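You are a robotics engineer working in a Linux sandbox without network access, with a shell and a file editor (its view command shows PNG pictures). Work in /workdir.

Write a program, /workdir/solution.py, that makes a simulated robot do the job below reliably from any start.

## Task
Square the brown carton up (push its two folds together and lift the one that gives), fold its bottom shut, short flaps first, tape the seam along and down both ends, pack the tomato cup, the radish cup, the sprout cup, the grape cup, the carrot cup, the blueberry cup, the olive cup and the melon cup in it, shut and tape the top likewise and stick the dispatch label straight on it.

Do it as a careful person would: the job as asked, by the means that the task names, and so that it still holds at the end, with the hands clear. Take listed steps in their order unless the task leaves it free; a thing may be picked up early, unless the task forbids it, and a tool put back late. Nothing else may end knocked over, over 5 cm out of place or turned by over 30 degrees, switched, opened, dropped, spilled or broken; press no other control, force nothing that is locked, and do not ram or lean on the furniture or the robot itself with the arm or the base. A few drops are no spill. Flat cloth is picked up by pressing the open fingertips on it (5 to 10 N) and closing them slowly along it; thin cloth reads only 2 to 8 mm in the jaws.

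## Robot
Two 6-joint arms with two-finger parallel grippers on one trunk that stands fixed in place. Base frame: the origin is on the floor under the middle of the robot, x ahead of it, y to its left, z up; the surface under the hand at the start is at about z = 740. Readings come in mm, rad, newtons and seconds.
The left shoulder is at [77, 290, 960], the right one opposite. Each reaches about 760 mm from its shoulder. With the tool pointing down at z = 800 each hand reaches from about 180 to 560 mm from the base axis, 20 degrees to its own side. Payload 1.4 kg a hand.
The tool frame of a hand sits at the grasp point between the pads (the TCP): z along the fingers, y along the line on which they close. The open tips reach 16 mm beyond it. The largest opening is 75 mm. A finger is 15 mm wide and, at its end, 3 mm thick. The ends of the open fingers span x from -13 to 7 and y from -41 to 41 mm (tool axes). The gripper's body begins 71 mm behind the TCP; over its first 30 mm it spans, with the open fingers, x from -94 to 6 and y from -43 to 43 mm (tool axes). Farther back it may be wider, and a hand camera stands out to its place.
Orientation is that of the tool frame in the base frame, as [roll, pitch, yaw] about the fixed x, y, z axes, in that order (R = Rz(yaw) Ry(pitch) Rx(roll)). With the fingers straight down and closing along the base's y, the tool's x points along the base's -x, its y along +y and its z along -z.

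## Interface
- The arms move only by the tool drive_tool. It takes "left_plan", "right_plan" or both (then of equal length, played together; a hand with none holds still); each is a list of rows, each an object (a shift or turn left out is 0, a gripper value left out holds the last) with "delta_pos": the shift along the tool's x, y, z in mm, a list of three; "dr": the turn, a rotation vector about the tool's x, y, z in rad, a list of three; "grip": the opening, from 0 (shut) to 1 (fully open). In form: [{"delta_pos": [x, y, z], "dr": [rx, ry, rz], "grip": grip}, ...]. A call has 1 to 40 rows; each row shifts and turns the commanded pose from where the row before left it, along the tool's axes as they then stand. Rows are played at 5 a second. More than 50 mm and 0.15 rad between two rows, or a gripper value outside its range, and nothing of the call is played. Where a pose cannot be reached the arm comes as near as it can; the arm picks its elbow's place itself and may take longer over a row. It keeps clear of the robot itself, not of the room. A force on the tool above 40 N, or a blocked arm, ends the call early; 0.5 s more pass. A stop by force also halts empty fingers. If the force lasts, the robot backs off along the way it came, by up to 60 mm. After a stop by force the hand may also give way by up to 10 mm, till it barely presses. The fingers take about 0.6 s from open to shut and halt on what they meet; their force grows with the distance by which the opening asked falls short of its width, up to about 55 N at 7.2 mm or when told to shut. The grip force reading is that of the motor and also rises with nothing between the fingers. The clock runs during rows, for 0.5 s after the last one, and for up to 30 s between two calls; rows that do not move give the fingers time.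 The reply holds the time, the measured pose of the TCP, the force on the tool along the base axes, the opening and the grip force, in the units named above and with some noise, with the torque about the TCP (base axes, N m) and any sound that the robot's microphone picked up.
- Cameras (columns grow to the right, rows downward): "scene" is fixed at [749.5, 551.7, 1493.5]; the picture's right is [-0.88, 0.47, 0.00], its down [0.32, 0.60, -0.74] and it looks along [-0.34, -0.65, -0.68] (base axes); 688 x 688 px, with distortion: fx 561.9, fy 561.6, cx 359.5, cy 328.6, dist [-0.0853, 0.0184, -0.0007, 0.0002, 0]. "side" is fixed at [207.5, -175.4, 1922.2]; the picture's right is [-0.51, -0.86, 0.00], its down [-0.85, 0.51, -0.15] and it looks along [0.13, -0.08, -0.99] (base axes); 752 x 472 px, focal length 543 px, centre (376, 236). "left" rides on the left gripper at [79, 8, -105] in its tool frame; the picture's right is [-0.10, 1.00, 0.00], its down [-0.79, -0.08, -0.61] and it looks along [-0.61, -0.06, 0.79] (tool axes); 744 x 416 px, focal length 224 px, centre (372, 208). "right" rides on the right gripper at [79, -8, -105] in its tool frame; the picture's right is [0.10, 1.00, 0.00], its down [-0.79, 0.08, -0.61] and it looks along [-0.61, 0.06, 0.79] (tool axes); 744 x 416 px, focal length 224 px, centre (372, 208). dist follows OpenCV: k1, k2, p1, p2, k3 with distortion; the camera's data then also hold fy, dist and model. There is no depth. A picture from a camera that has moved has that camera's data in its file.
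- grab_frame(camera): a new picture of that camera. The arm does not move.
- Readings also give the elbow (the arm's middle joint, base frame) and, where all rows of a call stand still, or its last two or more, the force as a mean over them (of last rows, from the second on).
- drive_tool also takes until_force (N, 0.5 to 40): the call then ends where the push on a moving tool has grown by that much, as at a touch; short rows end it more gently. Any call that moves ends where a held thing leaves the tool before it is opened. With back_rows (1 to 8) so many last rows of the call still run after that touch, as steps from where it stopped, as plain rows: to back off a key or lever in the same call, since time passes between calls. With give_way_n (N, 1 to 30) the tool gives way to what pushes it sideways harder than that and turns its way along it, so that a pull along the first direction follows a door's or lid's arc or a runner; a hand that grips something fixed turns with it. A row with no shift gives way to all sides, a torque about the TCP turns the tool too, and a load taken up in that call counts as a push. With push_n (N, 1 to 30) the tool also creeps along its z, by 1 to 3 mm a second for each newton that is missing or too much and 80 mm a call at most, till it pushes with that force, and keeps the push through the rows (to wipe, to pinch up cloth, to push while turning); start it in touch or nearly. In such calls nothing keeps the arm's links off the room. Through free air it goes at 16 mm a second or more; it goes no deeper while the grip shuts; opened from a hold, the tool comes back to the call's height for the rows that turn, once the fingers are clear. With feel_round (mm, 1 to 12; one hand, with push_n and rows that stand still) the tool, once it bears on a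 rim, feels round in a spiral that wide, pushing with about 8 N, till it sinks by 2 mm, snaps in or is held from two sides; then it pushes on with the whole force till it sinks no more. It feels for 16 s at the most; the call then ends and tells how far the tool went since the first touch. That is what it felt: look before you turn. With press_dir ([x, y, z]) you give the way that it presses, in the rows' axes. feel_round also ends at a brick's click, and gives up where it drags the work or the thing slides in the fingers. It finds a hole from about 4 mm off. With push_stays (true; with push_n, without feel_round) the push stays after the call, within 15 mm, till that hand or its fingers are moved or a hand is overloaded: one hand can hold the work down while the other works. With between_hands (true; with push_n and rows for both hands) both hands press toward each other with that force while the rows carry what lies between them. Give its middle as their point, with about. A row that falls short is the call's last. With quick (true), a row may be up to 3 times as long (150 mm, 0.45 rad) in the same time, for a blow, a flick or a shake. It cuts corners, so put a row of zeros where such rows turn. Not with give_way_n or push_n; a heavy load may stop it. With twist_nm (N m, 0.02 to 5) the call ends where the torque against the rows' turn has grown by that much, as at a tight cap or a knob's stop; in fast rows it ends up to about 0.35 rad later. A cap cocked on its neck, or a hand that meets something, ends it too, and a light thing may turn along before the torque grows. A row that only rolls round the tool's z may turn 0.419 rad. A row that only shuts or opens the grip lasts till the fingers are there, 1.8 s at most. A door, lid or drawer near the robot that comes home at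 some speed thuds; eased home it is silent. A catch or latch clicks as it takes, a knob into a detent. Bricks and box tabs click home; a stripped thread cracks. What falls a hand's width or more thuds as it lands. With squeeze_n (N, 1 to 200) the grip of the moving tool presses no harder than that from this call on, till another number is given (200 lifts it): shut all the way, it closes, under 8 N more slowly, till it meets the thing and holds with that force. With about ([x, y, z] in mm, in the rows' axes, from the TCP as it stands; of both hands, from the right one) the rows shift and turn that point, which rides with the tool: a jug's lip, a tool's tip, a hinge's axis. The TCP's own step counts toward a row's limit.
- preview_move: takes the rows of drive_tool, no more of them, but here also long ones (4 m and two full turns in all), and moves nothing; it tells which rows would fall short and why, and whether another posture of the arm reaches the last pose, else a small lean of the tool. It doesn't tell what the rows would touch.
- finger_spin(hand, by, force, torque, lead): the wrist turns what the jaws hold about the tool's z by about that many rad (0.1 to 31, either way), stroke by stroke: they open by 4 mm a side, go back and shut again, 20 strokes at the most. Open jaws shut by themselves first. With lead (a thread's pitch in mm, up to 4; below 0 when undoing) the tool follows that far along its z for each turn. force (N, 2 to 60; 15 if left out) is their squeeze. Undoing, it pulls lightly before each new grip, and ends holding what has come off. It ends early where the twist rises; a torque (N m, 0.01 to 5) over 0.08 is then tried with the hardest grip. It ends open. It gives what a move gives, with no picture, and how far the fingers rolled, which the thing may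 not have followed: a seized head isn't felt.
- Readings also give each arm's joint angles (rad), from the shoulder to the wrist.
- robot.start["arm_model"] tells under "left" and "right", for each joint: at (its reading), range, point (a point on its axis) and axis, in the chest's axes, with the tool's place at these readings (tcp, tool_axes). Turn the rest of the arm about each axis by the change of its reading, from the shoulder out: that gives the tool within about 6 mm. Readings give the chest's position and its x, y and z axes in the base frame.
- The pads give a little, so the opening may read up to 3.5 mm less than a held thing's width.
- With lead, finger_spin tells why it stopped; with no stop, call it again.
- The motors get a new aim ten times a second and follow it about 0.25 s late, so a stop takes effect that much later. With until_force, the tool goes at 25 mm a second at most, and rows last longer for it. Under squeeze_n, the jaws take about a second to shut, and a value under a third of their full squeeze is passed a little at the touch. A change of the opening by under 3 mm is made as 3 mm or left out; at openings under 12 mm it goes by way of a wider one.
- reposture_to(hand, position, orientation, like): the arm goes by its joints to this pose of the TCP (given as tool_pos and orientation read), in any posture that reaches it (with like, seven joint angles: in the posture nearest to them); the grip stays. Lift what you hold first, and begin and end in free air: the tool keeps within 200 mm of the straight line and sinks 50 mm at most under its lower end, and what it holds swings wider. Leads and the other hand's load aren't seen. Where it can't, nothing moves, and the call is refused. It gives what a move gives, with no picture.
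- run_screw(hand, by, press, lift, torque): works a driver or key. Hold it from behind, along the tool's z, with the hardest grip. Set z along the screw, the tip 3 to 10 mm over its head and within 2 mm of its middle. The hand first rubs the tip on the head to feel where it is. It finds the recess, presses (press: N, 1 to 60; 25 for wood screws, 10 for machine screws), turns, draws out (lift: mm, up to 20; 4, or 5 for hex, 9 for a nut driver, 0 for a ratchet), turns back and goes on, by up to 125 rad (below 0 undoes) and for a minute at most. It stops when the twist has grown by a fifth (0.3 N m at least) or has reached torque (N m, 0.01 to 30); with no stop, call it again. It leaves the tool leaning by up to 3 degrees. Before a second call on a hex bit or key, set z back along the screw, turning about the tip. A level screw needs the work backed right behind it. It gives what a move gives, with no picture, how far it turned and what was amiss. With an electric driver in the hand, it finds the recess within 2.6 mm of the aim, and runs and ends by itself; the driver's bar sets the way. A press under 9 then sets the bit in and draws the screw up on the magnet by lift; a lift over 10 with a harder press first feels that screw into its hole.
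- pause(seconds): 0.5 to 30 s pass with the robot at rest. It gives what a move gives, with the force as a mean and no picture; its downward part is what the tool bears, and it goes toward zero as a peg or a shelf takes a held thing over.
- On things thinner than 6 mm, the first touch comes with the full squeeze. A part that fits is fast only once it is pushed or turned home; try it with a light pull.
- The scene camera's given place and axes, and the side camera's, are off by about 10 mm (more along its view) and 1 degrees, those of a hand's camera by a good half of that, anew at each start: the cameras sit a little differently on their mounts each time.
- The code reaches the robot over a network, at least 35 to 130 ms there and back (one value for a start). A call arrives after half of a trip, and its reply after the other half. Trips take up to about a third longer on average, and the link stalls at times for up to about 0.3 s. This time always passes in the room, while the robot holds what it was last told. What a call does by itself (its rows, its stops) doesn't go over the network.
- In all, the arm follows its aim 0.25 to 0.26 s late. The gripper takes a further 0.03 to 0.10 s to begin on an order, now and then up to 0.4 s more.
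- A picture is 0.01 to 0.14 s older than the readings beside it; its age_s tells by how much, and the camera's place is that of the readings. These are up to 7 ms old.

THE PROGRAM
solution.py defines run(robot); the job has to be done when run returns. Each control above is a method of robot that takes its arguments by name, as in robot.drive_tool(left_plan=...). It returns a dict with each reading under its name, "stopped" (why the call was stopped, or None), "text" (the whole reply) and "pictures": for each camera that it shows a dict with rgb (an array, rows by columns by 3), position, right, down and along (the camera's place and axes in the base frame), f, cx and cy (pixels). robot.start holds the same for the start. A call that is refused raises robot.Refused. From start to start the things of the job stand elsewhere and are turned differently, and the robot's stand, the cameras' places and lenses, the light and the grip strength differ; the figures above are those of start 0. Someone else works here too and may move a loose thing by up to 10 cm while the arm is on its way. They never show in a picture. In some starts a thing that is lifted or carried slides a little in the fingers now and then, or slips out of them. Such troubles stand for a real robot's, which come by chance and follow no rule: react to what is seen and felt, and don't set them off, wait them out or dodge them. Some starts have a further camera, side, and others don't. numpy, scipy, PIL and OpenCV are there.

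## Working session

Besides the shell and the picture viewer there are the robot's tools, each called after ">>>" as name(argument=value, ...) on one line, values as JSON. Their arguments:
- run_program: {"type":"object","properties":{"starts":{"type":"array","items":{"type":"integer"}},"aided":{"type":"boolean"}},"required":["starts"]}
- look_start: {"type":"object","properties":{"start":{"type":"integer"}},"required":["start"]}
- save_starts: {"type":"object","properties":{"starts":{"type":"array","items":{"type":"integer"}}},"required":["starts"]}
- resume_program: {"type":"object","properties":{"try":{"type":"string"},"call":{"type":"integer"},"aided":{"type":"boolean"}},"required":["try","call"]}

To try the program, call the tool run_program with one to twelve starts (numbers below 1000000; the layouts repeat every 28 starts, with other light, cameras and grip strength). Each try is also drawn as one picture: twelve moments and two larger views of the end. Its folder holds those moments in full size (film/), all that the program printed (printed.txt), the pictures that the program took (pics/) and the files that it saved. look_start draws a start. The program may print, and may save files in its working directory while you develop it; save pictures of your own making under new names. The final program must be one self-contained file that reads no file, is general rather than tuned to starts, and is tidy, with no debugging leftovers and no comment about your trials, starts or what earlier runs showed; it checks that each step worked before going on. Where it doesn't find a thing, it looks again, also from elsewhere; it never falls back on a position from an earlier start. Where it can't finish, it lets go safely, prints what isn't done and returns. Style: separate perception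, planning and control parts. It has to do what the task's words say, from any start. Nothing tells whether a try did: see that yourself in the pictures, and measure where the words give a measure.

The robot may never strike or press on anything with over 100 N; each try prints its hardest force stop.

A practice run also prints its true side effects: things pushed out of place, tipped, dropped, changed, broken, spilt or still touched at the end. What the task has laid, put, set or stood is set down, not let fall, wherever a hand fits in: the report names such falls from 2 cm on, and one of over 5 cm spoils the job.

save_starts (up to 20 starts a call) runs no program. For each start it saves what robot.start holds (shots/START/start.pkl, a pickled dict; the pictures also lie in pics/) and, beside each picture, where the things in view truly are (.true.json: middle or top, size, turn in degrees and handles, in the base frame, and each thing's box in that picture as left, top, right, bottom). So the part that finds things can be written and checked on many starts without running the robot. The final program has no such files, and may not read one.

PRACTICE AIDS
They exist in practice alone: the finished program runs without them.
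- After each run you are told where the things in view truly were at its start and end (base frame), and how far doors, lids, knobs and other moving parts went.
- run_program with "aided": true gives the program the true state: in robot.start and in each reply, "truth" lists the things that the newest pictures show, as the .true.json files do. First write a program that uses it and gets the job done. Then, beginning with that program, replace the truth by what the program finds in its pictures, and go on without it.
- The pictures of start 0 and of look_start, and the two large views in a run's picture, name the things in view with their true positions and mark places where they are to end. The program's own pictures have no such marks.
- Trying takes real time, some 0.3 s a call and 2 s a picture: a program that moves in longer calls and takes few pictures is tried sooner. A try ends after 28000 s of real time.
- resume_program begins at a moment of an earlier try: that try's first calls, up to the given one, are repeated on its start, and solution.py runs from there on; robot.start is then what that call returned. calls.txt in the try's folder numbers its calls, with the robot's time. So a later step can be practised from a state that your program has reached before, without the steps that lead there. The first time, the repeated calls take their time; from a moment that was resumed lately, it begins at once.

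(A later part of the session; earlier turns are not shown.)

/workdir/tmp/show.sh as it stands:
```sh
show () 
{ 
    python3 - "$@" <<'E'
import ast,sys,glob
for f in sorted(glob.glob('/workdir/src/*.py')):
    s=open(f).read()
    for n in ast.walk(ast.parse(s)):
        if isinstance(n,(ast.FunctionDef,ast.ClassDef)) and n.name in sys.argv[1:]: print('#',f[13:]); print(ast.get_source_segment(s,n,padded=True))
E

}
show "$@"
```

```bash
cd /workdir && wc -l src/*.py dev/*.py && cat mk.sh dry.sh dryall.sh && bash tmp/show.sh tape_cover && grep -n "rip" src/*.py dev/fake.py | grep -v -i "grip\|strip" 
```

```text
   177 src/10_geometry.py
   132 src/20_kinematics.py
   119 src/30_body.py
   192 src/35_things.py
   217 src/40_views.py
    93 src/42_calibration.py
   140 src/44_outlines.py
   150 src/46_finding.py
   167 src/50_paths.py
   221 src/52_grips.py
   302 src/54_carton_moves.py
    13 src/56_tape_moves.py
    36 src/58_label_moves.py
   264 src/60_arms.py
   239 src/70_eyes.py
   222 src/72_handling.py
   256 src/74_carton_work.py
    65 src/76_taping.py
    42 src/78_labelling.py
   225 src/80_job.py
    16 src/90_run.py
   118 dev/arms.py
   179 dev/body.py
    21 dev/cam.py
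   241 dev/ctl.py
    20 dev/e1.py
    41 dev/e10.py
    28 dev/e11.py
    29 dev/e12.py
    27 dev/e13.py
    20 dev/e14.py
    46 dev/e15.py
    45 dev/e16.py
    65 dev/e17.py
    12 dev/e18.py
    87 dev/e19.py
    19 dev/e2.py
    25 dev/e20.py
    19 dev/e21.py
    22 dev/e22.py
    15 dev/e23.py
    17 dev/e24.py
    13 dev/e25.py
    18 dev/e26.py
    12 dev/e27.py
    11 dev/e28.py
    23 dev/e29.py
    11 dev/e3.py
    16 dev/e4.py
    19 dev/e5.py
    14 dev/e6.py
    18 dev/e7.py
    31 dev/e8.py
    28 dev/e9.py
    47 dev/fake.py
   129 dev/harness.py
   100 dev/harness_old.py
   218 dev/kin.py
   194 dev/lib2.py
   159 dev/plans.py
    46 dev/t0.py
   131 dev/tools.py
   208 dev/truth.py
   161 dev/truth_old.py
   105 dev/world.py
     7 dev/x1.py
    15 dev/x10.py
    31 dev/x11.py
    17 dev/x12.py
    36 dev/x13.py
    37 dev/x14.py
    13 dev/x2.py
     5 dev/x3.py
     4 dev/x4.py
    12 dev/x5.py
     6 dev/x6.py
     5 dev/x7.py
     4 dev/x8.py
     9 dev/x9.py
  6297 total
#!/bin/bash
# usage: mk.sh exp.py  -> solution.py = src + harness + exp
cd /workdir; cat src/*.py dev/harness.py dev/truth.py "$@" > solution.py; python3 -m py_compile solution.py
#!/bin/bash
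# dry.sh RUN CALL [lines]: dry run, shows warnings and the verdict
cd /workdir; python3 dev/fake.py $1 $2 > tmp/dry.txt 2>&1; rc=$?
grep -v "^$" tmp/dry.txt | grep "!!" | cut -c1-200 | head -5; tail -n ${3:-0} tmp/dry.txt | cut -c1-220
if [ $rc = 0 ]; then echo DRY OK; else grep -v '^ *[~^]*$' tmp/dry.txt | tail -n 6 | cut -c1-200; echo DRY FAIL; fi
#!/bin/bash
# dryall.sh layouts...: dry runs, two at a time
cd /workdir; cp solution.py tmp/sol_all.py; export SOL=tmp/sol_all.py OMP_NUM_THREADS=1 OPENBLAS_NUM_THREADS=1
printf '%s\n' "$@" | xargs -P2 -I{} sh -c 'python3 dev/fake.py start {} > tmp/dry_{}.txt 2>&1'
for n in "$@"; do echo "$n: $(grep -c '!!' tmp/dry/$n/trace.txt) $( (grep -o '?? .*' tmp/dry/$n/trace.txt | cut -d: -f1,2; grep -o 'Trouble: the.*' tmp/dry_$n.txt) | sort | uniq -c | tr -s ' ' | tr '\n' ';' | cut -c1-250) $(grep -o 'FAILED.*' tmp/dry_$n.txt | cut -c1-120) $(tail -1 tmp/dry_$n.txt | grep -o 't=.*\|^[A-Za-z]*Error.*')"; done
# 46_finding.py
def tape_cover(views, carton):
    """The shares of the seam, and of the top 30 mm of the right wall, that are seen to be under tape."""
    top, end = HALF_HEIGHT + BOARD / 2, HALF_LENGTH + BOARD
    stretches = [(Z, [[x, 0, top] for x in range(-105, 116, 10)]), (X, [[end, 0, top - down] for down in range(10, 31, 5)])]
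    covers = []
    for normal, line in stretches:
        points = apply(carton.T, np.array(line)[:, None] + Y * vec(-8, 0, 8)[:, None]).reshape(-1, 3)
        facing = [view for view in views if unit(view.eye - points.mean(0)) @ carton.T[:3, :3] @ normal > 0.25]
        looks = median_look(facing, brown_tape, points) if facing else np.full(1, np.nan)
        covers.append(np.mean(looks[~np.isnan(looks)] > 0.4) if np.isnan(looks).mean() < 0.6 else np.nan)
    return np.array(covers)
src/76_taping.py:39:        if "rip" not in heard + self.arms.heard:
```

```bash
cd /workdir && cat dev/fake.py && cat dev/x8.py
```

```text
"""python3 dev/fake.py start N | RUN[_start] CALL  - dry run of solution.py on an ideal arm"""
import sys,glob,os,pickle,numpy as np
sys.path.insert(0,'tmp')
G={'__name__':'sol'}; SOL=os.environ.get('SOL','solution.py'); exec(compile(open(SOL).read(),os.path.abspath(SOL),'exec'),G); globals().update({k:v for k,v in G.items() if k not in('__name__','run')})
from lay import truth
import traceback
HELD={'lift_cup':51,'lift_gun':22,'stand_up':2.7,'slide':2.7}
class Fake:
    world=None
    class Refused(Exception): pass
    def __init__(self,state,tr,pics,ck=None):
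        self.start=dict(state,truth=tr,pictures=pics); self.s={k:v for k,v in state.items() if k!='pictures'}; self.tr=tr; self.pics=pics; self.ck=ck
        if ck: a=thaw(ck['job'])['arms']; self.kin=a.nominal; self.T=a.command
        else:
            self.kin={h:Kinematics(state,h) for h in HANDS}
            self.T={h:pose(Rotation.from_euler('xyz',state[h+'_orientation']).as_matrix(),state[h+'_tool_pos']) for h in HANDS}
    def grab_frame(self,camera):
        p=self.pics[camera]
        if camera not in HANDS and self.s['t']>60: p=dict(p,rgb=p['rgb']*0+90)
        if camera in HANDS:
            T=pose(Rotation.from_euler('xyz',self.s[camera+'_orientation']).as_matrix(),self.s[camera+'_tool_pos'])@camera_mount(camera)
            p=dict(p,position=T[:3,3],right=T[:3,0],down=T[:3,1],along=T[:3,2],rgb=p['rgb']*0+90)
        return dict(self.s,truth=self.tr,pictures={camera:p})
    def pause(self,**k): return dict(self.s)
    def reposture_to(self,**k): return dict(self.s)
    def drive_tool(self,**k):
        txt=''
        for h in HANDS:
            m=9
            for r in k.get(h+'_plan',[]):
                assert norm(r['delta_pos'])<=50 and norm(r['dr'])<=0.15,r
                self.T[h]=self.T[h]@pose(rot(r['dr']),r['delta_pos']); q=self.kin[h].inverse(self.T[h])
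                if self.kin[h].margin(q)<m: m=self.kin[h].margin(q); w=q
                if 'grip' in r: self.s[h+'_opening']=r['grip']*75 or next((HELD[f.name] for f in traceback.extract_stack()[::-1][:9] if f.name in HELD),0)
                if q is not None: self.s[h+'_joint angles']=np.insert(q,2,0).tolist()
            if m<0.04: txt+=f'!! {h} margin {m:.2f} q={np.round(w,2).tolist() if w is not None else None}\n'
            if h+'_plan' in k: self.s[h+'_tool_pos']=self.T[h][:3,3].tolist(); self.s[h+'_orientation']=Rotation.from_matrix(self.T[h][:3,:3]).as_euler('xyz').tolist(); self.s[h+'_ft_force']=[0,0,0]
            self.s['t']+=0.25+0.2*len(k.get(h+'_plan',[]))/(1+('left_plan' in k and 'right_plan' in k))
        self.s.update(text=txt,stopped=None); return dict(self.s)
def make(a,b):
    if a=='start':
        st=pickle.load(open(f'/workdir/shots/{b}/start.pkl','rb')); f=Fake(st,list(truth(int(b)).values()),st['pictures']); f.world=pickle.load(open('/workdir/tmp/worlds.pkl','rb'))[int(b)]; return f
    f=glob.glob(f'/workdir/runs/{a.zfill(3)}*/ck_{b}_*.pkl')[0]; ck=pickle.load(open(f,'rb'))
    return Fake(thaw(ck['job'])['arms'].state,list(ck['truth'].values()),pickle.load(open('/workdir/shots/0/start.pkl','rb'))['pictures'],ck)
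if __name__=='__main__':
    robot=make(*sys.argv[1:3]); d='tmp/dry/'+sys.argv[2]; os.makedirs(d,exist_ok=True); os.chdir(d)
    G['run'](robot); print('t=%d'%robot.s['t']); sys.exit(bool(G['DEV'].get('failed')))


def run(robot):
    steps(robot)
```

```bash
cd /workdir && cat src/76_taping.py src/78_labelling.py src/80_job.py src/90_run.py && bash tmp/show.sh median_look
```

```text
# ======================================================= control: taping

class Taping:
    """Lays a strip up the right wall and along the seam, while the left hand holds the carton."""

    def __init__(self, arms, eyes):
        self.arms, self.eyes, self.world = arms, eyes, arms.world
        self.grip, self.bias = TAPING_GRIP, np.zeros(3)

    def aim(self, face, s, slope, force=0.0, off=0.0):
        touch = tape_touch(self.world.carton, self.grip, face, s, slope, off)
        return shifted(touch.pressing(self.arms.kin["right"], force), self.bias)

    def miss(self, face, s, slope, force=0.0, off=0.0):
        """What the roller lacks of a station."""
        roller = apply(self.arms.read("right") @ inv(self.grip), ROLLER)
        return tape_touch(self.world.carton, self.grip, face, s, slope, off).place - roller

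    def roll(self, *stations, step=5.0):
        """Takes the roller through the stations, and steers it back to the seam."""
        self.arms.move("right", *[self.aim(*station) for station in stations], step=step, swing=0.06)
        across = self.world.carton.T[:3, 1]
        self.bias += across * np.clip(0.6 * self.miss(*stations[-1]) @ across, -6, 6)

    def start_strip(self):
        self.bias = np.zeros(3)
        depth, slope = (70, 115) if self.world.carton.T[2, 3] > TABLE + 100 else (65, 107)
        self.arms.travel("right", self.aim("right", depth - 8, slope, 0, 30), pace=0.6)
        self.roll(("right", depth, slope, 0, 12), ("right", depth, slope, 0, 4), step=8)
        if self.eyes.gun_has_slid():
            self.roll(("right", depth - 30, slope, 0, 50), step=10)
            raise Slip("the tape gun has slid in the fingers")
        self.roll(("right", depth, slope, 6), step=8)
        self.roll(("right", 35, 111, 6))
        heard = self.arms.heard
        self.roll(("right", 3, 115, 6))
        if "rip" not in heard + self.arms.heard:
            self.roll(("right", 0, 115, 0, 50), step=10)
            raise Trouble("the tape does not come off its roll")
        self.roll(("right", -2, 115), step=6)
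        self.roll(("right edge", 30, 115, 0, 6), ("top", 135, 115, 0, 8))
        self.roll(("top", 115, 115, 0, 6), ("top", 115, 115, 1))
        self.roll(("top", 113, 115, 8))
        self.roll(("top", 90, 105, 8))
        self.roll(("top", 60, 85, 9))

    def lay_strip(self, whole):
        """Up the right wall and onto the top, or along the whole of it. The left hand gives way as the gun comes."""
        arms, stations = self.arms, ((0, 70), (-50, 62), (-85, 57), (-112, 55)) if whole else ((45, 80),)
        self.start_strip()
        lifted = shifted(arms.read("left"), Z * 15)
        arms.move("left", lifted, shifted(lifted, Z * 35 - self.world.carton.T[:3, 0] * 150), step=12)
        arms.park("left")
        for station in stations:
            self.roll(("top", *station, 9), step=6)
        self.cut(*stations[-1])

    def cut(self, x, slope):
        """Lifts the gun till the tape parts."""
        for off in (8, 55, 95, 120):
            self.roll(("top", x, slope + (92 - slope) * min(1, off / 95), 0, off), step=10)
            if "snap" in self.arms.heard and off > 50:
                break


# ====================================================== control: labelling

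class Labelling:
    """Peels the label off its feeder, lays it on the carton and rubs it down."""

    def __init__(self, arms, eyes):
        self.arms, self.eyes, self.world = arms, eyes, arms.world

    def take(self, L, slant, pitch):
        arms, grip = self.arms, label_grip(L, slant, pitch, 3.5)
        ready = shifted(grip, -L[:3, 1] * 35)
        arms.travel("right", ready, grip=34)
        arms.settle("right", ready)
        arms.move("right", shifted(arms.aim["right"], L[:3, 1] * 35), step=10)
        arms.grip("right", 0, 3, squeeze_n=200)
        arms.move("right", *[label_grip(L, slant, pitch, angle) for angle in (10, 20, 30, 40)],
                  shifted(label_grip(L, slant, pitch, 40), Z * 55), step=6)

    def lay(self, spot, slant, pitch):
        """The free end touches first. The left hand holds it down while the right one lets go."""
        arms, kin = self.arms, self.arms.kin["left"]
        above, low = label_grip(spot, slant, pitch, pitch + 13), label_grip(spot, slant, pitch, 5)
        arms.load["right"] = Load("label", balls=np.array([[-5, -10, 65, 42.0]]))
        arms.travel("right", shifted(above, Z * 50), pace=0.7)
        arms.load["right"] = NO_LOAD
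        arms.move("right", shifted(above, Z * 8), step=8)
        arms.settle("right", shifted(above, Z * 8), vec(-5, 0, 8))
        bias = arms.aim["right"][:3, 3] - shifted(above, Z * 8)[:3, 3]
        arms.move("right", *[shifted(label_grip(spot, slant, pitch, angle), 0.5 * bias) for angle in np.linspace(pitch + 13, 5, 6)], step=5)
        first = wiping(spot, 0, 35)
        arms.travel("left", first.off(40), grip=first.opening)
        arms.move("left", first.T, *[wiping(spot, 0, y).pressing(kin, 6) for y in (35, 48, 0)], step=8)
        arms.move("right", shifted(low, Z * 4), grip=9)
        arms.move("right", *[shifted(low, Z * up - spot[:3, 1] * back) for back, up in ((12, 4), (35, 9), (40, 45))], step=6)

    def rub_down(self, spot):
        arms, kin = self.arms, self.arms.kin["left"]
        strokes = [(x, y * way) for x, way in zip((0, 14, 27, -14, -27), itertools.cycle((1, -1))) for y in (48, -48)]
        arms.move("left", *[wiping(spot, x, y).pressing(kin, 7) for x, y in [(0, -48)] + strokes], step=12)
        arms.move("left", wiping(spot, *strokes[-1]).off(60))


# ================================================================= the job

class Job:
    """The steps, each with its check."""

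    def __init__(self, robot):
        self.world = World()
        self.arms = Arms(robot, self.world)
        self.eyes = Eyes(self.arms)
        self.handling, self.folding = Handling(self.arms, self.eyes), Folding(self.arms, self.eyes)
        self.taping, self.labelling = Taping(self.arms, self.eyes), Labelling(self.arms, self.eyes)
        self.site = self.gun_home = self.gun_rest = None

    def steps(self):
        return [("find the things", self.survey), ("lay the tape gun ready", self.ready_gun),
                ("square the carton up", self.square_up), ("stand it up", self.stand_up),
                ("shut and tape its bottom", self.seal_bottom), ("turn it over", self.turn_over),
                ("pack the cups", self.pack), ("shut and tape its top", self.seal_top),
                ("put the tape gun back", self.gun_back), ("stick the label on", self.label)]

    def free_hands(self):
        """Sets down what the hands hold, and takes them off the work."""
        arms = self.arms
        for hand in 2 * HANDS:
            if arms.load[hand].name in (None, "carton", "label"):
                with contextlib.suppress(Trouble):
                    arms.withdraw(hand)
        for hand in 3 * HANDS:
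            with contextlib.suppress(Trouble):
                self.handling.put_aside(hand, self.gun_rest)
        if any(load.name for load in arms.load.values()):
            raise Trouble("there is no place to set down what the hands hold")

    def insist(self, action, done, failure, tries=3.0):
        """Does an action till a check finds it done. A slip counts as less than a failed try."""
        while tries > 0:
            tries -= 1
            try:
                action()
            except Trouble as trouble:
                print("Trouble:", trouble)
                tries += 0.7 * isinstance(trouble, Slip)
                self.free_hands()
            if done():
                return
        raise Trouble(failure)

    def survey(self):
        self.eyes.survey()
        self.site = plan_site(self.world)
        if max(norm(flat(self.site[:3, 3] - self.arms.kin[hand].base)) for hand in HANDS) > 580:
            raise Trouble("no part of the table is in reach of both hands")

    def make_room(self):
        world = self.world
        shapes, hands = work_space(self.arms.kin, world.carton, self.site)
        balls = np.vstack([hands, filling(shapes), gun_space(self.gun_rest)])
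        self.insist(lambda: self.handling.clear(balls), lambda: not world.fallen and not cups_among(world, balls),
                    "the cups cannot be moved out of the way")

    def gun_lies_at(self, G):
        far, angle = gap(self.world.gun, G)
        return far < 15 and angle < 0.14

    def move_gun(self, G):
        def there():
            self.eyes.gun()
            return self.gun_lies_at(G)

        self.insist(lambda: self.handling.leave_gun(G, self.handling.take_gun(CARRY_GRIP, TAPING_GRIP, goal=G)), there,
                    "the tape gun does not get to its place")

    def ready_gun(self):
        self.gun_home = self.eyes.gun()
        self.gun_rest = plan_gun_rest(self.arms.kin["right"], self.world, work_space(self.arms.kin, self.world.carton, self.site)[0])
        self.make_room()
        self.move_gun(self.gun_rest)

    def square_up(self):
        eyes, world = self.eyes, self.world

        def skew():
            plan = Squaring(world.carton, self.site)
            return eyes.carton(*HANDS, or_else=[plan.carton(other) for other in (2, 45, 88)]).skew

        def handy():
            far, angle = gap(eyes.carton(*HANDS).T, handy_place(world.carton, self.site).T)
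            return far < 18 and angle < 0.08

        def pop():
            self.make_room()
            if not handy():
                self.insist(lambda: self.folding.fetch(plan_fetch(self.arms.kin, world.carton, self.site)), handy,
                            "the flat carton does not slide")
            self.folding.pop(Squaring(world.carton, self.site))

        self.insist(pop, lambda: skew() > 20, "the carton does not open")
        self.insist(lambda: self.folding.bend_past_square(Squaring(world.carton, self.site)), lambda: skew() > 78,
                    "the carton does not stay square")

    def carry_carton(self, carry, goal, turned=False):
        """Has the carton carried to a pose, on another of its sides."""
        before = self.world.carton

        def there():
            carton = self.eyes.carton(*HANDS, or_else=[before, after])
            return carton.T[:3, 2] @ after.T[:3, 2] > 0.9 and gap(carton.T, after.T)[0] < 45

        after = before.but(goal).set_down()
        after = after.turned_over() if turned else after
        self.insist(lambda: carry(goal), there, "the carton does not turn as it should")

    def stand_up(self):
        self.carry_carton(self.folding.stand_up, self.site @ pose(turn(Z, -5)))

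    def turn_over(self):
        self.carry_carton(self.folding.lay_down, self.site @ pose(turn(X, -90), Y * 40), turned=True)
        self.carry_carton(self.folding.stand_up, packing_site(self.site))

    def bent(self, hands, least, **failed):
        """Whether the upper flaps are bent by the least angles asked. They are as believed, or else near `failed`."""
        flaps = self.eyes.carton(*hands, or_else=[self.world.carton.but(**failed)]).upper
        return all(flaps[side] > angle for side, angle in least.items())

    def tape(self, site, whole):
        def lay():
            self.shove(self.folding.steer, site, 22, 7)
            if not self.gun_lies_at(self.gun_rest):
                self.move_gun(self.gun_rest)
            self.arms.park("right")
            if min(self.world.carton.upper.values()) > 80:
                self.folding.hold_again()
            else:
                self.folding.shut_long_flaps()
            if not self.bent(["right"], dict(near=80, far=80), far=55):
                raise Trouble("the long flaps are not shut")
            self.handling.take_gun(TAPING_GRIP)
            self.taping.lay_strip(whole)
            self.handling.leave_gun(self.gun_rest, TAPING_GRIP)

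        self.insist(lay, lambda: self.bent(HANDS, dict(near=80, far=80), near=55, far=55) and self.eyes.taped(),
                    "the tape is not along the seam and down the end")

    def shove(self, move, goal, far, angle):
        """Has the standing carton moved over the table, unless it is near enough to the goal."""
        def there():
            on_the_way = [before.but(blend(before.T, goal, s)).set_down() for s in (0, 0.25, 0.5, 0.75)]
            return lies_near(self.eyes.carton(*HANDS, or_else=on_the_way).T, goal, far, angle)

        before = self.world.carton
        if not lies_near(before.T, goal, far, angle):
            self.insist(lambda: move(goal), there, "the carton does not move over the table", tries=4)

    def seal(self, site):
        """Folds the long flaps over the short ones, and tapes the seam from both ends: only the right end can be
        taped with the carton held, so the carton is turned round in between."""
        self.tape(site, True)
        self.world.carton = self.world.carton.turned_round()
        self.shove(self.folding.steer, site @ pose(turn(Z, 64)), 30, 15)
        self.shove(self.folding.steer, site, 18, 5)
        self.tape(site, False)

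    def seal_bottom(self):
        self.insist(lambda: self.folding.crease_short_flaps(148),
                    lambda: self.bent(HANDS, dict(left=82, right=82), left=45, right=45), "the short flaps do not stay down")
        self.seal(self.site)

    def pack(self):
        world = self.world

        def in_place(name, spot):
            self.arms.park("right")
            return norm(flat(self.eyes.packed_cup(name) - on_floor(world.carton, spot))) < 18

        for hand in HANDS:
            self.arms.park(hand)
        self.eyes.inside(0)
        for name, slot in zip(LID_COLOURS, SLOTS):
            self.insist(lambda: self.handling.pack(name, slot), lambda: name in world.packed, "the %s cup is not packed" % name)
            if not in_place(name, slot[-1]) and len(slot) > 1:
                self.insist(lambda: self.handling.nudge(name, slot[-1]), lambda: in_place(name, slot[-1]),
                            "the %s cup leaves no room for the others" % name)

    def seal_top(self):
        goal = shifted(self.site, X * 20) @ pose(turn(Z, 2))

        def lock():
            self.shove(self.folding.steer, goal, 25, 8)
            self.folding.lock_short_flaps()
            self.folding.crease_far_flap()

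        for name in self.world.packed:
            self.world.taken(name)
        self.shove(self.folding.slide, goal, 20, 6)
        self.insist(lambda: self.folding.crease_short_flaps(100),
                    lambda: self.bent(HANDS, dict(left=50, right=50), left=20, right=20), "the short flaps do not bend")
        self.insist(lock, lambda: self.bent(HANDS, dict(left=78, right=78, far=35), left=65, right=65, far=15),
                    "the short flaps do not stay under the far one")
        self.seal(goal)

    def label(self):
        arms, world = self.arms, self.world

        def stick():
            spot = label_spot(world.carton)
            arms.park("left")
            L = self.eyes.label()
            slant, first, last = plan_label(arms.kin["right"], arms.room("right"), L, spot)
            self.labelling.take(L, slant, first)
            self.labelling.lay(spot, slant, last)
            arms.park("right")
            self.labelling.rub_down(spot)

        def straight():
            self.eyes.carton("left")
            L = self.eyes.stuck_label()
            return L is not None and gap(L, label_spot(world.carton))[1] < math.radians(8)

        self.insist(stick, straight, "the label is not straight on the carton")
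        arms.park("left")

    def gun_back(self):
        self.move_gun(self.gun_home)


def run(robot):
    job = Job(robot)
    steps = job.steps()
    try:
        while steps:
            steps[0][1]()
            steps.pop(0)
    except Exception as trouble:
        print("Stopped: %s. Not done: %s." % (trouble, ", ".join(name for name, _ in steps)))
            job.free_hands()
    for hand in HANDS:
            job.arms.park(hand)
# 46_finding.py
def median_look(views, material, points):
    """How much points look like a material to the pictures that show them; NaN where none does."""
    looks = np.ma.array([view.at(view.project(points), material(view).astype(np.float32)) for view in views],
                        mask=[~view.shows(points) for view in views])
    return np.ma.median(looks, axis=0).filled(np.nan)
```

```bash
cd /workdir && cat src/60_arms.py && cat dev/truth.py | sed -n 1,208p | cut -c1-170 | head -130
```

```text
# ================================================================= control

def between(start, poses, step, swing):
    """Evenly spaced poses from the start through the given ones."""
    out = []
    for goal in poses:
        far, angle = gap(start, goal)
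        count = max(1, math.ceil(far / step - 1e-6), math.ceil(angle / swing - 1e-6))
        out += [blend(start, goal, (k + 1) / count) for k in range(count)]
        start = goal
    return out


class Arms:
    """Both arms and the cameras. All poses that go in and out are true ones, in the base frame."""

    def __init__(self, robot, world):
        self.robot, self.world, self.state = robot, world, robot.start
        self.nominal = {hand: Kinematics(robot.start, hand) for hand in HANDS}
        self.calibration = Calibration(self.nominal)
        self.command = {hand: self.reading(hand) for hand in HANDS}
        self.aim, self.heard, self.adrift = {}, "", set()
        self.load = dict.fromkeys(HANDS, NO_LOAD)
        self.recalibrated()

    @property
    def kin(self):
        return self.calibration.kin

    def recalibrated(self):
        self.aim = {hand: self.true_pose(hand, self.command[hand]) for hand in HANDS}

    def reading(self, hand):
        R = Rotation.from_euler("xyz", self.state[hand + "_orientation"]).as_matrix()
        return pose(R, self.state[hand + "_tool_pos"])

    def motor_angles(self, hand, reading):
        q, rough = self.nominal[hand].inverse(reading), np.array(self.state[hand + "_joint angles"])[Kinematics.USED]
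        return rough if q is None or norm(q - rough) > 2.5 else q

    def load_on(self, hand, q):
        """The torques that the held thing's weight puts on the joints."""
        kin, load = self.nominal[hand], self.load[hand]
        return kin.torques(q, -Z * load.weight, apply(kin.forward(q), load.centre)) if load.weight else np.zeros(6)

    def sag(self, hand, q):
        return self.kin[hand].flex * (self.nominal[hand].weight_on(q) + self.load_on(hand, q))

    def bent_joints(self, hand, reading):
        q = self.motor_angles(hand, reading)
        return q + self.sag(hand, q)

    def true_pose(self, hand, reading):
        return self.kin[hand].forward(self.bent_joints(hand, reading))

    def to_command(self, hand, T):
        q = self.kin[hand].inverse(T)
        if q is None:
            return self.command[hand] @ inv(self.aim[hand]) @ T
        return self.nominal[hand].forward(q - self.sag(hand, q) - self.load_on(hand, q) / Kinematics.STIFFNESS)

    def joints(self, hand):
        return self.bent_joints(hand, self.reading(hand))

    def read(self, hand):
        return self.true_pose(hand, self.reading(hand))

    def force(self, hand):
        return np.array(self.state[hand + "_ft_force"], float)

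    def opening(self, hand):
        return float(self.state[hand + "_opening"])

    def tool_balls(self, hand, opening=None):
        return np.vstack([hand_balls(hand, self.opening(hand) if opening is None else opening), self.load[hand].balls])

    def balls(self, hand):
        return arm_balls(self.kin[hand], self.joints(hand), self.tool_balls(hand))

    def room(self, hand):
        """All that this hand has to keep clear of, with the other arm where it is now."""
        return Room(self.world.groups(), self.balls(OTHER[hand]))

    def look(self, camera):
        """A new picture, or None where the robot lacks that camera."""
        if camera not in self.robot.start["pictures"]:
            return None
        reply = self.robot.grab_frame(camera=camera)
        self.state = {**self.state, **reply}
        view = View(camera, reply["pictures"][camera])
        if camera in HANDS:
            view.joints = self.motor_angles(camera, self.reading(camera))
            view.torques = self.nominal[camera].weight_on(view.joints) + self.load_on(camera, view.joints)
            view.mount = inv(self.reading(camera)) @ view.given
        self.calibration.correct(view)
        balls = np.vstack([self.balls(hand) for hand in HANDS])
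        view.robot = balls[np.linalg.norm(balls[:, :3] - view.eye, axis=1) > 50]
        return view

    def pause(self, seconds):
        self.state = {**self.state, **self.robot.pause(seconds=seconds)}

    def row_to(self, hand, T):
        command = self.to_command(hand, T)
        step = inv(self.command[hand]) @ command
        far, angle = gap(np.eye(4), step)
        step = blend(np.eye(4), step, min(1.0, 49 / max(far, 1), 0.148 / max(angle, 0.01)))
        self.aim[hand], self.command[hand] = T, self.command[hand] @ step
        return {"delta_pos": step[:3, 3].tolist(), "dr": rotvec_of(step[:3, :3]).tolist()}

    def drive(self, paths, grips, options):
        """One call of the robot. Gives the number of rows played, and why it ended early or None."""
        plans, moving = {}, [hand for hand, path in paths.items() if gap(self.aim[hand], path[-1])[0] > 0.1]
        for hand, path in paths.items():
            plans[hand + "_plan"] = rows = [self.row_to(hand, T) for T in path]
            if grips.get(hand) is not None:
                rows[0]["grip"] = min(1.0, max(0.0, grips[hand] / FULL_OPENING))
        self.state = self.robot.drive_tool(**plans, **options)
        text, why, played = self.state["text"], self.state["stopped"], len(rows)
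        self.heard += " ".join(line for line in text.split("\n") if line.startswith("heard"))
        if why:
            self.resync(*[hand for hand in HANDS if hand in paths or hand + " hand" in why])
            return int(np.clip(int(re.search(r"\d+|$", why).group() or played), 1, played)), why
        self.resync(*[hand for hand in moving if hand + " hand out of reach" in text])
        return played, "out of reach" if "out of reach" in text else None

    def play(self, paths, grips=None, **options):
        """Plays poses, one a row, for one hand or both. Gives None, or why the move ended early. The robot also stops
        where a finger merely loses touch; then the move goes on."""
        self.heard, aims, alarms = "", dict(self.aim), 0
        while any(paths.values()):
            count = max(map(len, paths.values()))
            paths = {hand: path + path[-1:] * (count - len(path)) for hand, path in paths.items()}
            played, why = self.drive({hand: path[:40] for hand, path in paths.items()}, grips or {}, options)
            if why and "left the tool" not in why:
                return why
            if why:
                hand, alarms = "left" if "left hand" in why else "right", alarms + 1
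                self.check_hold(hand, 1.0)
                paths = {h: path + path[-1:] * (2 if alarms < 6 else 0) for h, path in {hand: [aims[hand]] * count, **paths}.items()}
            paths = {hand: path[played:] for hand, path in paths.items()}
        for hand in HANDS:
            self.check_hold(hand)
        return None

    def check_hold(self, hand, wait=0.0):
        load = self.load[hand]
        if load.width and wait:
            self.pause(wait)
        if self.opening(hand) < load.width - 0.01 and load.width:
            self.load[hand] = NO_LOAD
            self.world.dropped(load.name, self.read(hand) @ load.frame)
            raise Slip("the %s has slipped out of the %s hand" % (load.name, hand))

    def resync(self, *hands):
        """After a stop, the robot's command is where its tool stands."""
        for hand in hands:
            self.command[hand], self.aim[hand] = self.reading(hand), self.read(hand)
            self.adrift.add(hand)

    def anchor(self, hand):
        """In free air, tells the robot outright where the hand is meant to be, as rows only tell it by how much to move."""
        command = self.command[hand]
        try:
            self.state = self.robot.reposture_to(hand=hand, position=command[:3, 3].tolist(), like=self.state[hand + "_joint angles"],
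                                                 orientation=Rotation.from_matrix(command[:3, :3]).as_euler("xyz").tolist())
            self.adrift.discard(hand)
        except self.robot.Refused:
            pass

    def follow(self, paths, grips, **options):
        """Like play, for moves that have to go through. A hand may fall short, but not run into something."""
        why = self.play(paths, grips, **options)
        if why and why != "out of reach":
            raise Trouble(why.split(";")[0])

    def move(self, hand, *poses, step=25.0, swing=0.11, grip=None, **options):
        self.follow({hand: between(self.aim[hand], poses, step, swing)}, {hand: grip}, **options)

    def both(self, pairs, step=25.0, swing=0.11, grips=None, **options):
        """Moves both hands in step through pairs of poses (left, right)."""
        paths, last = {hand: [] for hand in HANDS}, [self.aim[hand] for hand in HANDS]
        for pair in pairs:
            count = max(len(between(a, [b], step, swing)) for a, b in zip(last, pair))
            for hand, a, b in zip(HANDS, last, pair):
                paths[hand] += [blend(a, b, (k + 1) / count) for k in range(count)]
            last = pair
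        self.follow(paths, grips, **options)

    def grip(self, hand, opening, rows=1, **options):
        self.play({hand: [self.aim[hand]] * rows}, {hand: opening}, **options)

    def let_go(self, hand, opening):
        self.load[hand] = NO_LOAD
        self.move(hand, self.aim[hand])
        self.grip(hand, opening, 2)

    def withdraw(self, hand):
        """Takes an empty hand off whatever it touches: backward from what it has held, else the clearest way."""
        here, room = self.read(hand), self.room(hand)
        ways = [-here[:3, 2], unit(Z - here[:3, 2]), Z]
        if self.load[hand].name:
            self.let_go(hand, self.opening(hand) + 15)
            ways = ways[:1]
        balls = self.balls(hand)
        if room.clearance(balls) < 25:
            way = max(ways, key=lambda way: sum(room.clearance(balls[:len(self.tool_balls(hand))] + np.append(way * far, 0)) for far in (15, 40)))
            self.move(hand, here, shifted(here, way * 40), shifted(here, way * 55 + Z * 35), step=12)

    def park(self, hand):
        """Takes an arm to its own side, out of the way of the other and of the cameras."""
        head = 75 * SIDE[hand]
        place = down(flat(self.kin[hand].base) + heading(head) * 270 + Z * 985, head, 12)
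        if gap(self.aim[hand], place)[0] > 20:
            self.travel(hand, place)

    def settle(self, hand, goal, point=TIP, within=1.5, tries=3):
        """Makes up for the arm's friction and sag, till a point of the free hand is where the goal has it."""
        for _ in range(tries):
            miss = apply(goal, point) - apply(self.read(hand), point)
            if norm(miss) < within or norm(miss) > 25:
                break
            self.move(hand, shifted(self.aim[hand], 0.85 * miss))

    def travel(self, hand, goal, grip=None, room=None, pace=1.0):
        """Goes to a pose by a clear way; the fingers go to the given opening (mm) meanwhile."""
        kin = self.kin[hand]
        target = kin.inverse(goal)
        if kin.margin(target) < 0:
            raise Trouble("a pose is out of the %s arm's reach" % hand)
        if grip is not None and grip < self.opening(hand) - 10:
            self.grip(hand, grip)
        balls = self.tool_balls(hand, max(self.opening(hand), grip or 0))
        room = room or self.room(hand)
        if room.clearance(arm_balls(kin, target, balls)) < 0:
            raise Trouble("something is in the %s arm's way" % hand)
        for attempt in range(3):
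            start = kin.inverse(self.aim[hand])
            start = self.joints(hand) if start is None else start
            way = PathPlanner(kin, room, balls, attempt).plan(start, target)
            if way is None:
                break
            rows, last, before = [], self.aim[hand], self.aim[hand]
            for a, b in zip(way, way[1:]):
                for s in np.linspace(0, 1, 2 + int(np.abs(b - a).max() / 0.012))[1:]:
                    T = kin.forward(a + (b - a) * s)
                    far, angle = gap(last, T)
                    if far > 36 * pace or angle > 0.125:
                        rows.append(before)
                        last = before
                    before = T
            rows = [self.aim[hand]] + between(self.aim[hand], rows + [goal], 44, 0.14)
            why = self.play({hand: rows[1:]}, {hand: grip})
            misses = [far + 200 * angle for far, angle in (gap(self.read(hand), T) for T in rows)]
            if why is None and misses[-1] < 35:
                astray = hand in self.adrift or gap(self.read(hand), goal)[0] > 9
                return self.anchor(hand) if astray else None
            self.resync(hand)
            at = int(np.argmin(misses))
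            self.play({hand: between(self.aim[hand], rows[max(0, at - 4):max(1, at)][::-1], 25, 0.11)})
            room = room.plus(**{"hitch %d" % attempt: [drum(pose(None, rows[min(at + 1, len(rows) - 1)][:3, 3]), 5, 5)]})
        raise Trouble("no clear way for the %s arm" % hand)


# ------------------------------------------------------------- dev: logging against the truth
DEV = {}
def log(*a): print("     ", *a, file=DEV["spy"].log, flush=True)
_look = Arms.look
def look_with_truth(self, camera):
    v = _look(self, camera)
    if v:
        v.truth, v.call = dict(self.robot.fresh), self.robot.calls
        if not self.robot.dry:
            meta = {k: x for k, x in v.__dict__.items() if k != "rgb"}
            with open("looks.pkl", "ab") as f: pickle.dump(pickle_free(dict(view=meta, world=self.world)), f)
    return v
Arms.look = look_with_truth


def seen(views):
    out = {}
    for v in views: out.update(getattr(v, "truth", {}))
    return out


def true_carton(t, belief):
    """The carton that fits the truth best; `belief` tells which way up it is."""
    best = None
    for over, rnd in ((0, 0), (1, 0), (0, 1), (1, 1)):
        sides = dict(left="right" if rnd else "left", right="left" if rnd else "right", near="back" if over != rnd else "front", far="front" if over != rnd else "back")
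        ends = ("top", "bottom") if over else ("bottom", "top")
        c0 = belief.but()
        for s, n in sides.items():
            for d, e in zip((c0.upper, c0.lower), ends):
                k = t.get("brown carton %s %s flap" % (n, e))
                if k: d[s] = k["now"]
        def model(x): return c0.but(pose(rot(np.radians(x[3:6])) @ c0.T[:3, :3], c0.T[:3, 3] + x[:3]), c0.skew + x[6])
        def res(x):
            c = model(x); out = [x * 0.02]
            for s, n in sides.items():
                k = t.get("brown carton" if n == "front" else "brown carton %s wall" % n)
                if k:
                    out.append(c.wall(s)[0][:3, 3] - k["centre"])
                    if n == "front": out.append([wrap(bearing(c.T[:3, 0]) - k["yaw"] + 180 * rnd) * 2])
                    else:
                        a = 180 - k["now"] if n == "back" else k["now"]; out.append([((180 - a if over else a) - c.skew) * 2])
                for up, e in zip((True, False), ends):
                    k = t.get("brown carton %s %s flap" % (n, e))
                    if k: out.append(apply(c.flap(s, upper=up), Z * FLAP / 2) - k["centre"])
            return np.concatenate(out)
        r = least_squares(res, np.zeros(7), loss="soft_l1", f_scale=3)
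        value = r.cost + norm(r.x[3:6]) / 2
        if best is None or value < best[0]: best = value, model(r.x)
    return best[1]


def show(c):
    R = c.T[:3, :3]
    return "at %s yaw %.0f pitch %.0f roll %.0f skew %.0f up %s low %s" % (c.T[:3, 3].round(), bearing(R[:, 0]), math.degrees(math.atan2(R[2, 1], R[2, 2])), math.degrees(


def peek(job, tag="", cams=("scene", "side")):
    """Prints the true carton."""
    if DEV["spy"].dry: return job.world.carton
    c = true_carton(seen([v for v in map(job.arms.look, cams) if v]), DEV.get("peeked") or job.world.carton); print("  ", tag, show(c)); DEV["peeked"] = c
    return c



def watch(name, report):
    f = globals()[name]
    def g(*a, **k):
        r = f(*a, **k); t0 = time.process_time()
        try: log(name, report(r, *a, **k))
        except Exception as e: log(name, "no report", repr(e))
        return r
    globals()[name] = g


def report_carton(r, views, *beliefs):
    s = "%.2f %s" % (r[1], show(r[0])); t = seen(views)
    if "brown carton" in t or "brown carton back wall" in t: s += "\n            true %s" % show(true_carton(t, r[0]))
    return s


def report_pose(key, where):
    def report(G, views, *a):
        k = seen(views).get(key)
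        return "None" if G is None else "%s %.0f" % (G[:3, 3].round(), bearing(G[:3, 0])) + (" err %s %.1f" % ((G[:3, 3] - where(k)).round(1), wrap(bearing(G[:3, 0]) - k[
    return report


def watch_all():
    watch("fit_carton", report_carton); watch("find_gun", report_pose("red tape gun", lambda k: k["handles"][0]))
    watch("find_label", report_pose("dispatch label", lambda k: k["centre"])); watch("find_stuck_label", report_pose("dispatch label", lambda k: k["centre"]))
    watch("tape_cover", lambda r, *a: np.round(r, 2).tolist())
    watch("find_lids", lambda r, v, *a, **k: " ".join("%s%s" % (n[:2], (p - Z * 30 - v.truth[n + " cup"]["centre"])[:2].round().astype(int) if n + " cup" in v.truth else 


def stub_eyes(w):
    """Perception for dry runs: all is as believed."""
    def survey(self):
        for hand in HANDS: self.arms.park(hand)
        self.world.__dict__.update(thaw(w))
    G = globals()
    G["fit_carton"] = lambda views, *b: (b[0].but(**{s: 90 for s in HANDS if b[0].upper[s] > 81}), 1.0)
    G["find_gun"] = lambda views, guess: guess; G["find_label"] = lambda views, table, guess: guess
    G["find_stuck_label"] = lambda views, spot: spot; G["tape_cover"] = lambda *a: np.ones(2); G["locate_lid"] = lambda v, n, guess, r: guess
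    Eyes.note_cups = lambda self, view, *names: names; Eyes.still_there = lambda self, hand, name: self.arms.look(hand) is not None
    G["hub_mask"] = lambda v: None
    if w: Eyes.survey = survey


def started(robot):
    if "job" not in DEV:
        spy, job, last = begin(robot); DEV.update(spy=spy, job=job, done=last)
        stub_eyes(robot.world) if spy.dry else watch_all()
    return DEV["spy"], DEV["job"], DEV["done"]


def with_moment(f):
    def g(self, *a, **k):
        if "job" in DEV: moment(DEV["job"])
        return f(self, *a, **k)
    g.__name__ = f.__name__
    return g
for _n in ("drive", "look", "pause", "anchor"): setattr(Arms, _n, with_moment(getattr(Arms, _n)))


def steps(robot, until=None):
    spy, job, last = started(robot)
    names = [f.__name__ for _, f in job.steps()]
```

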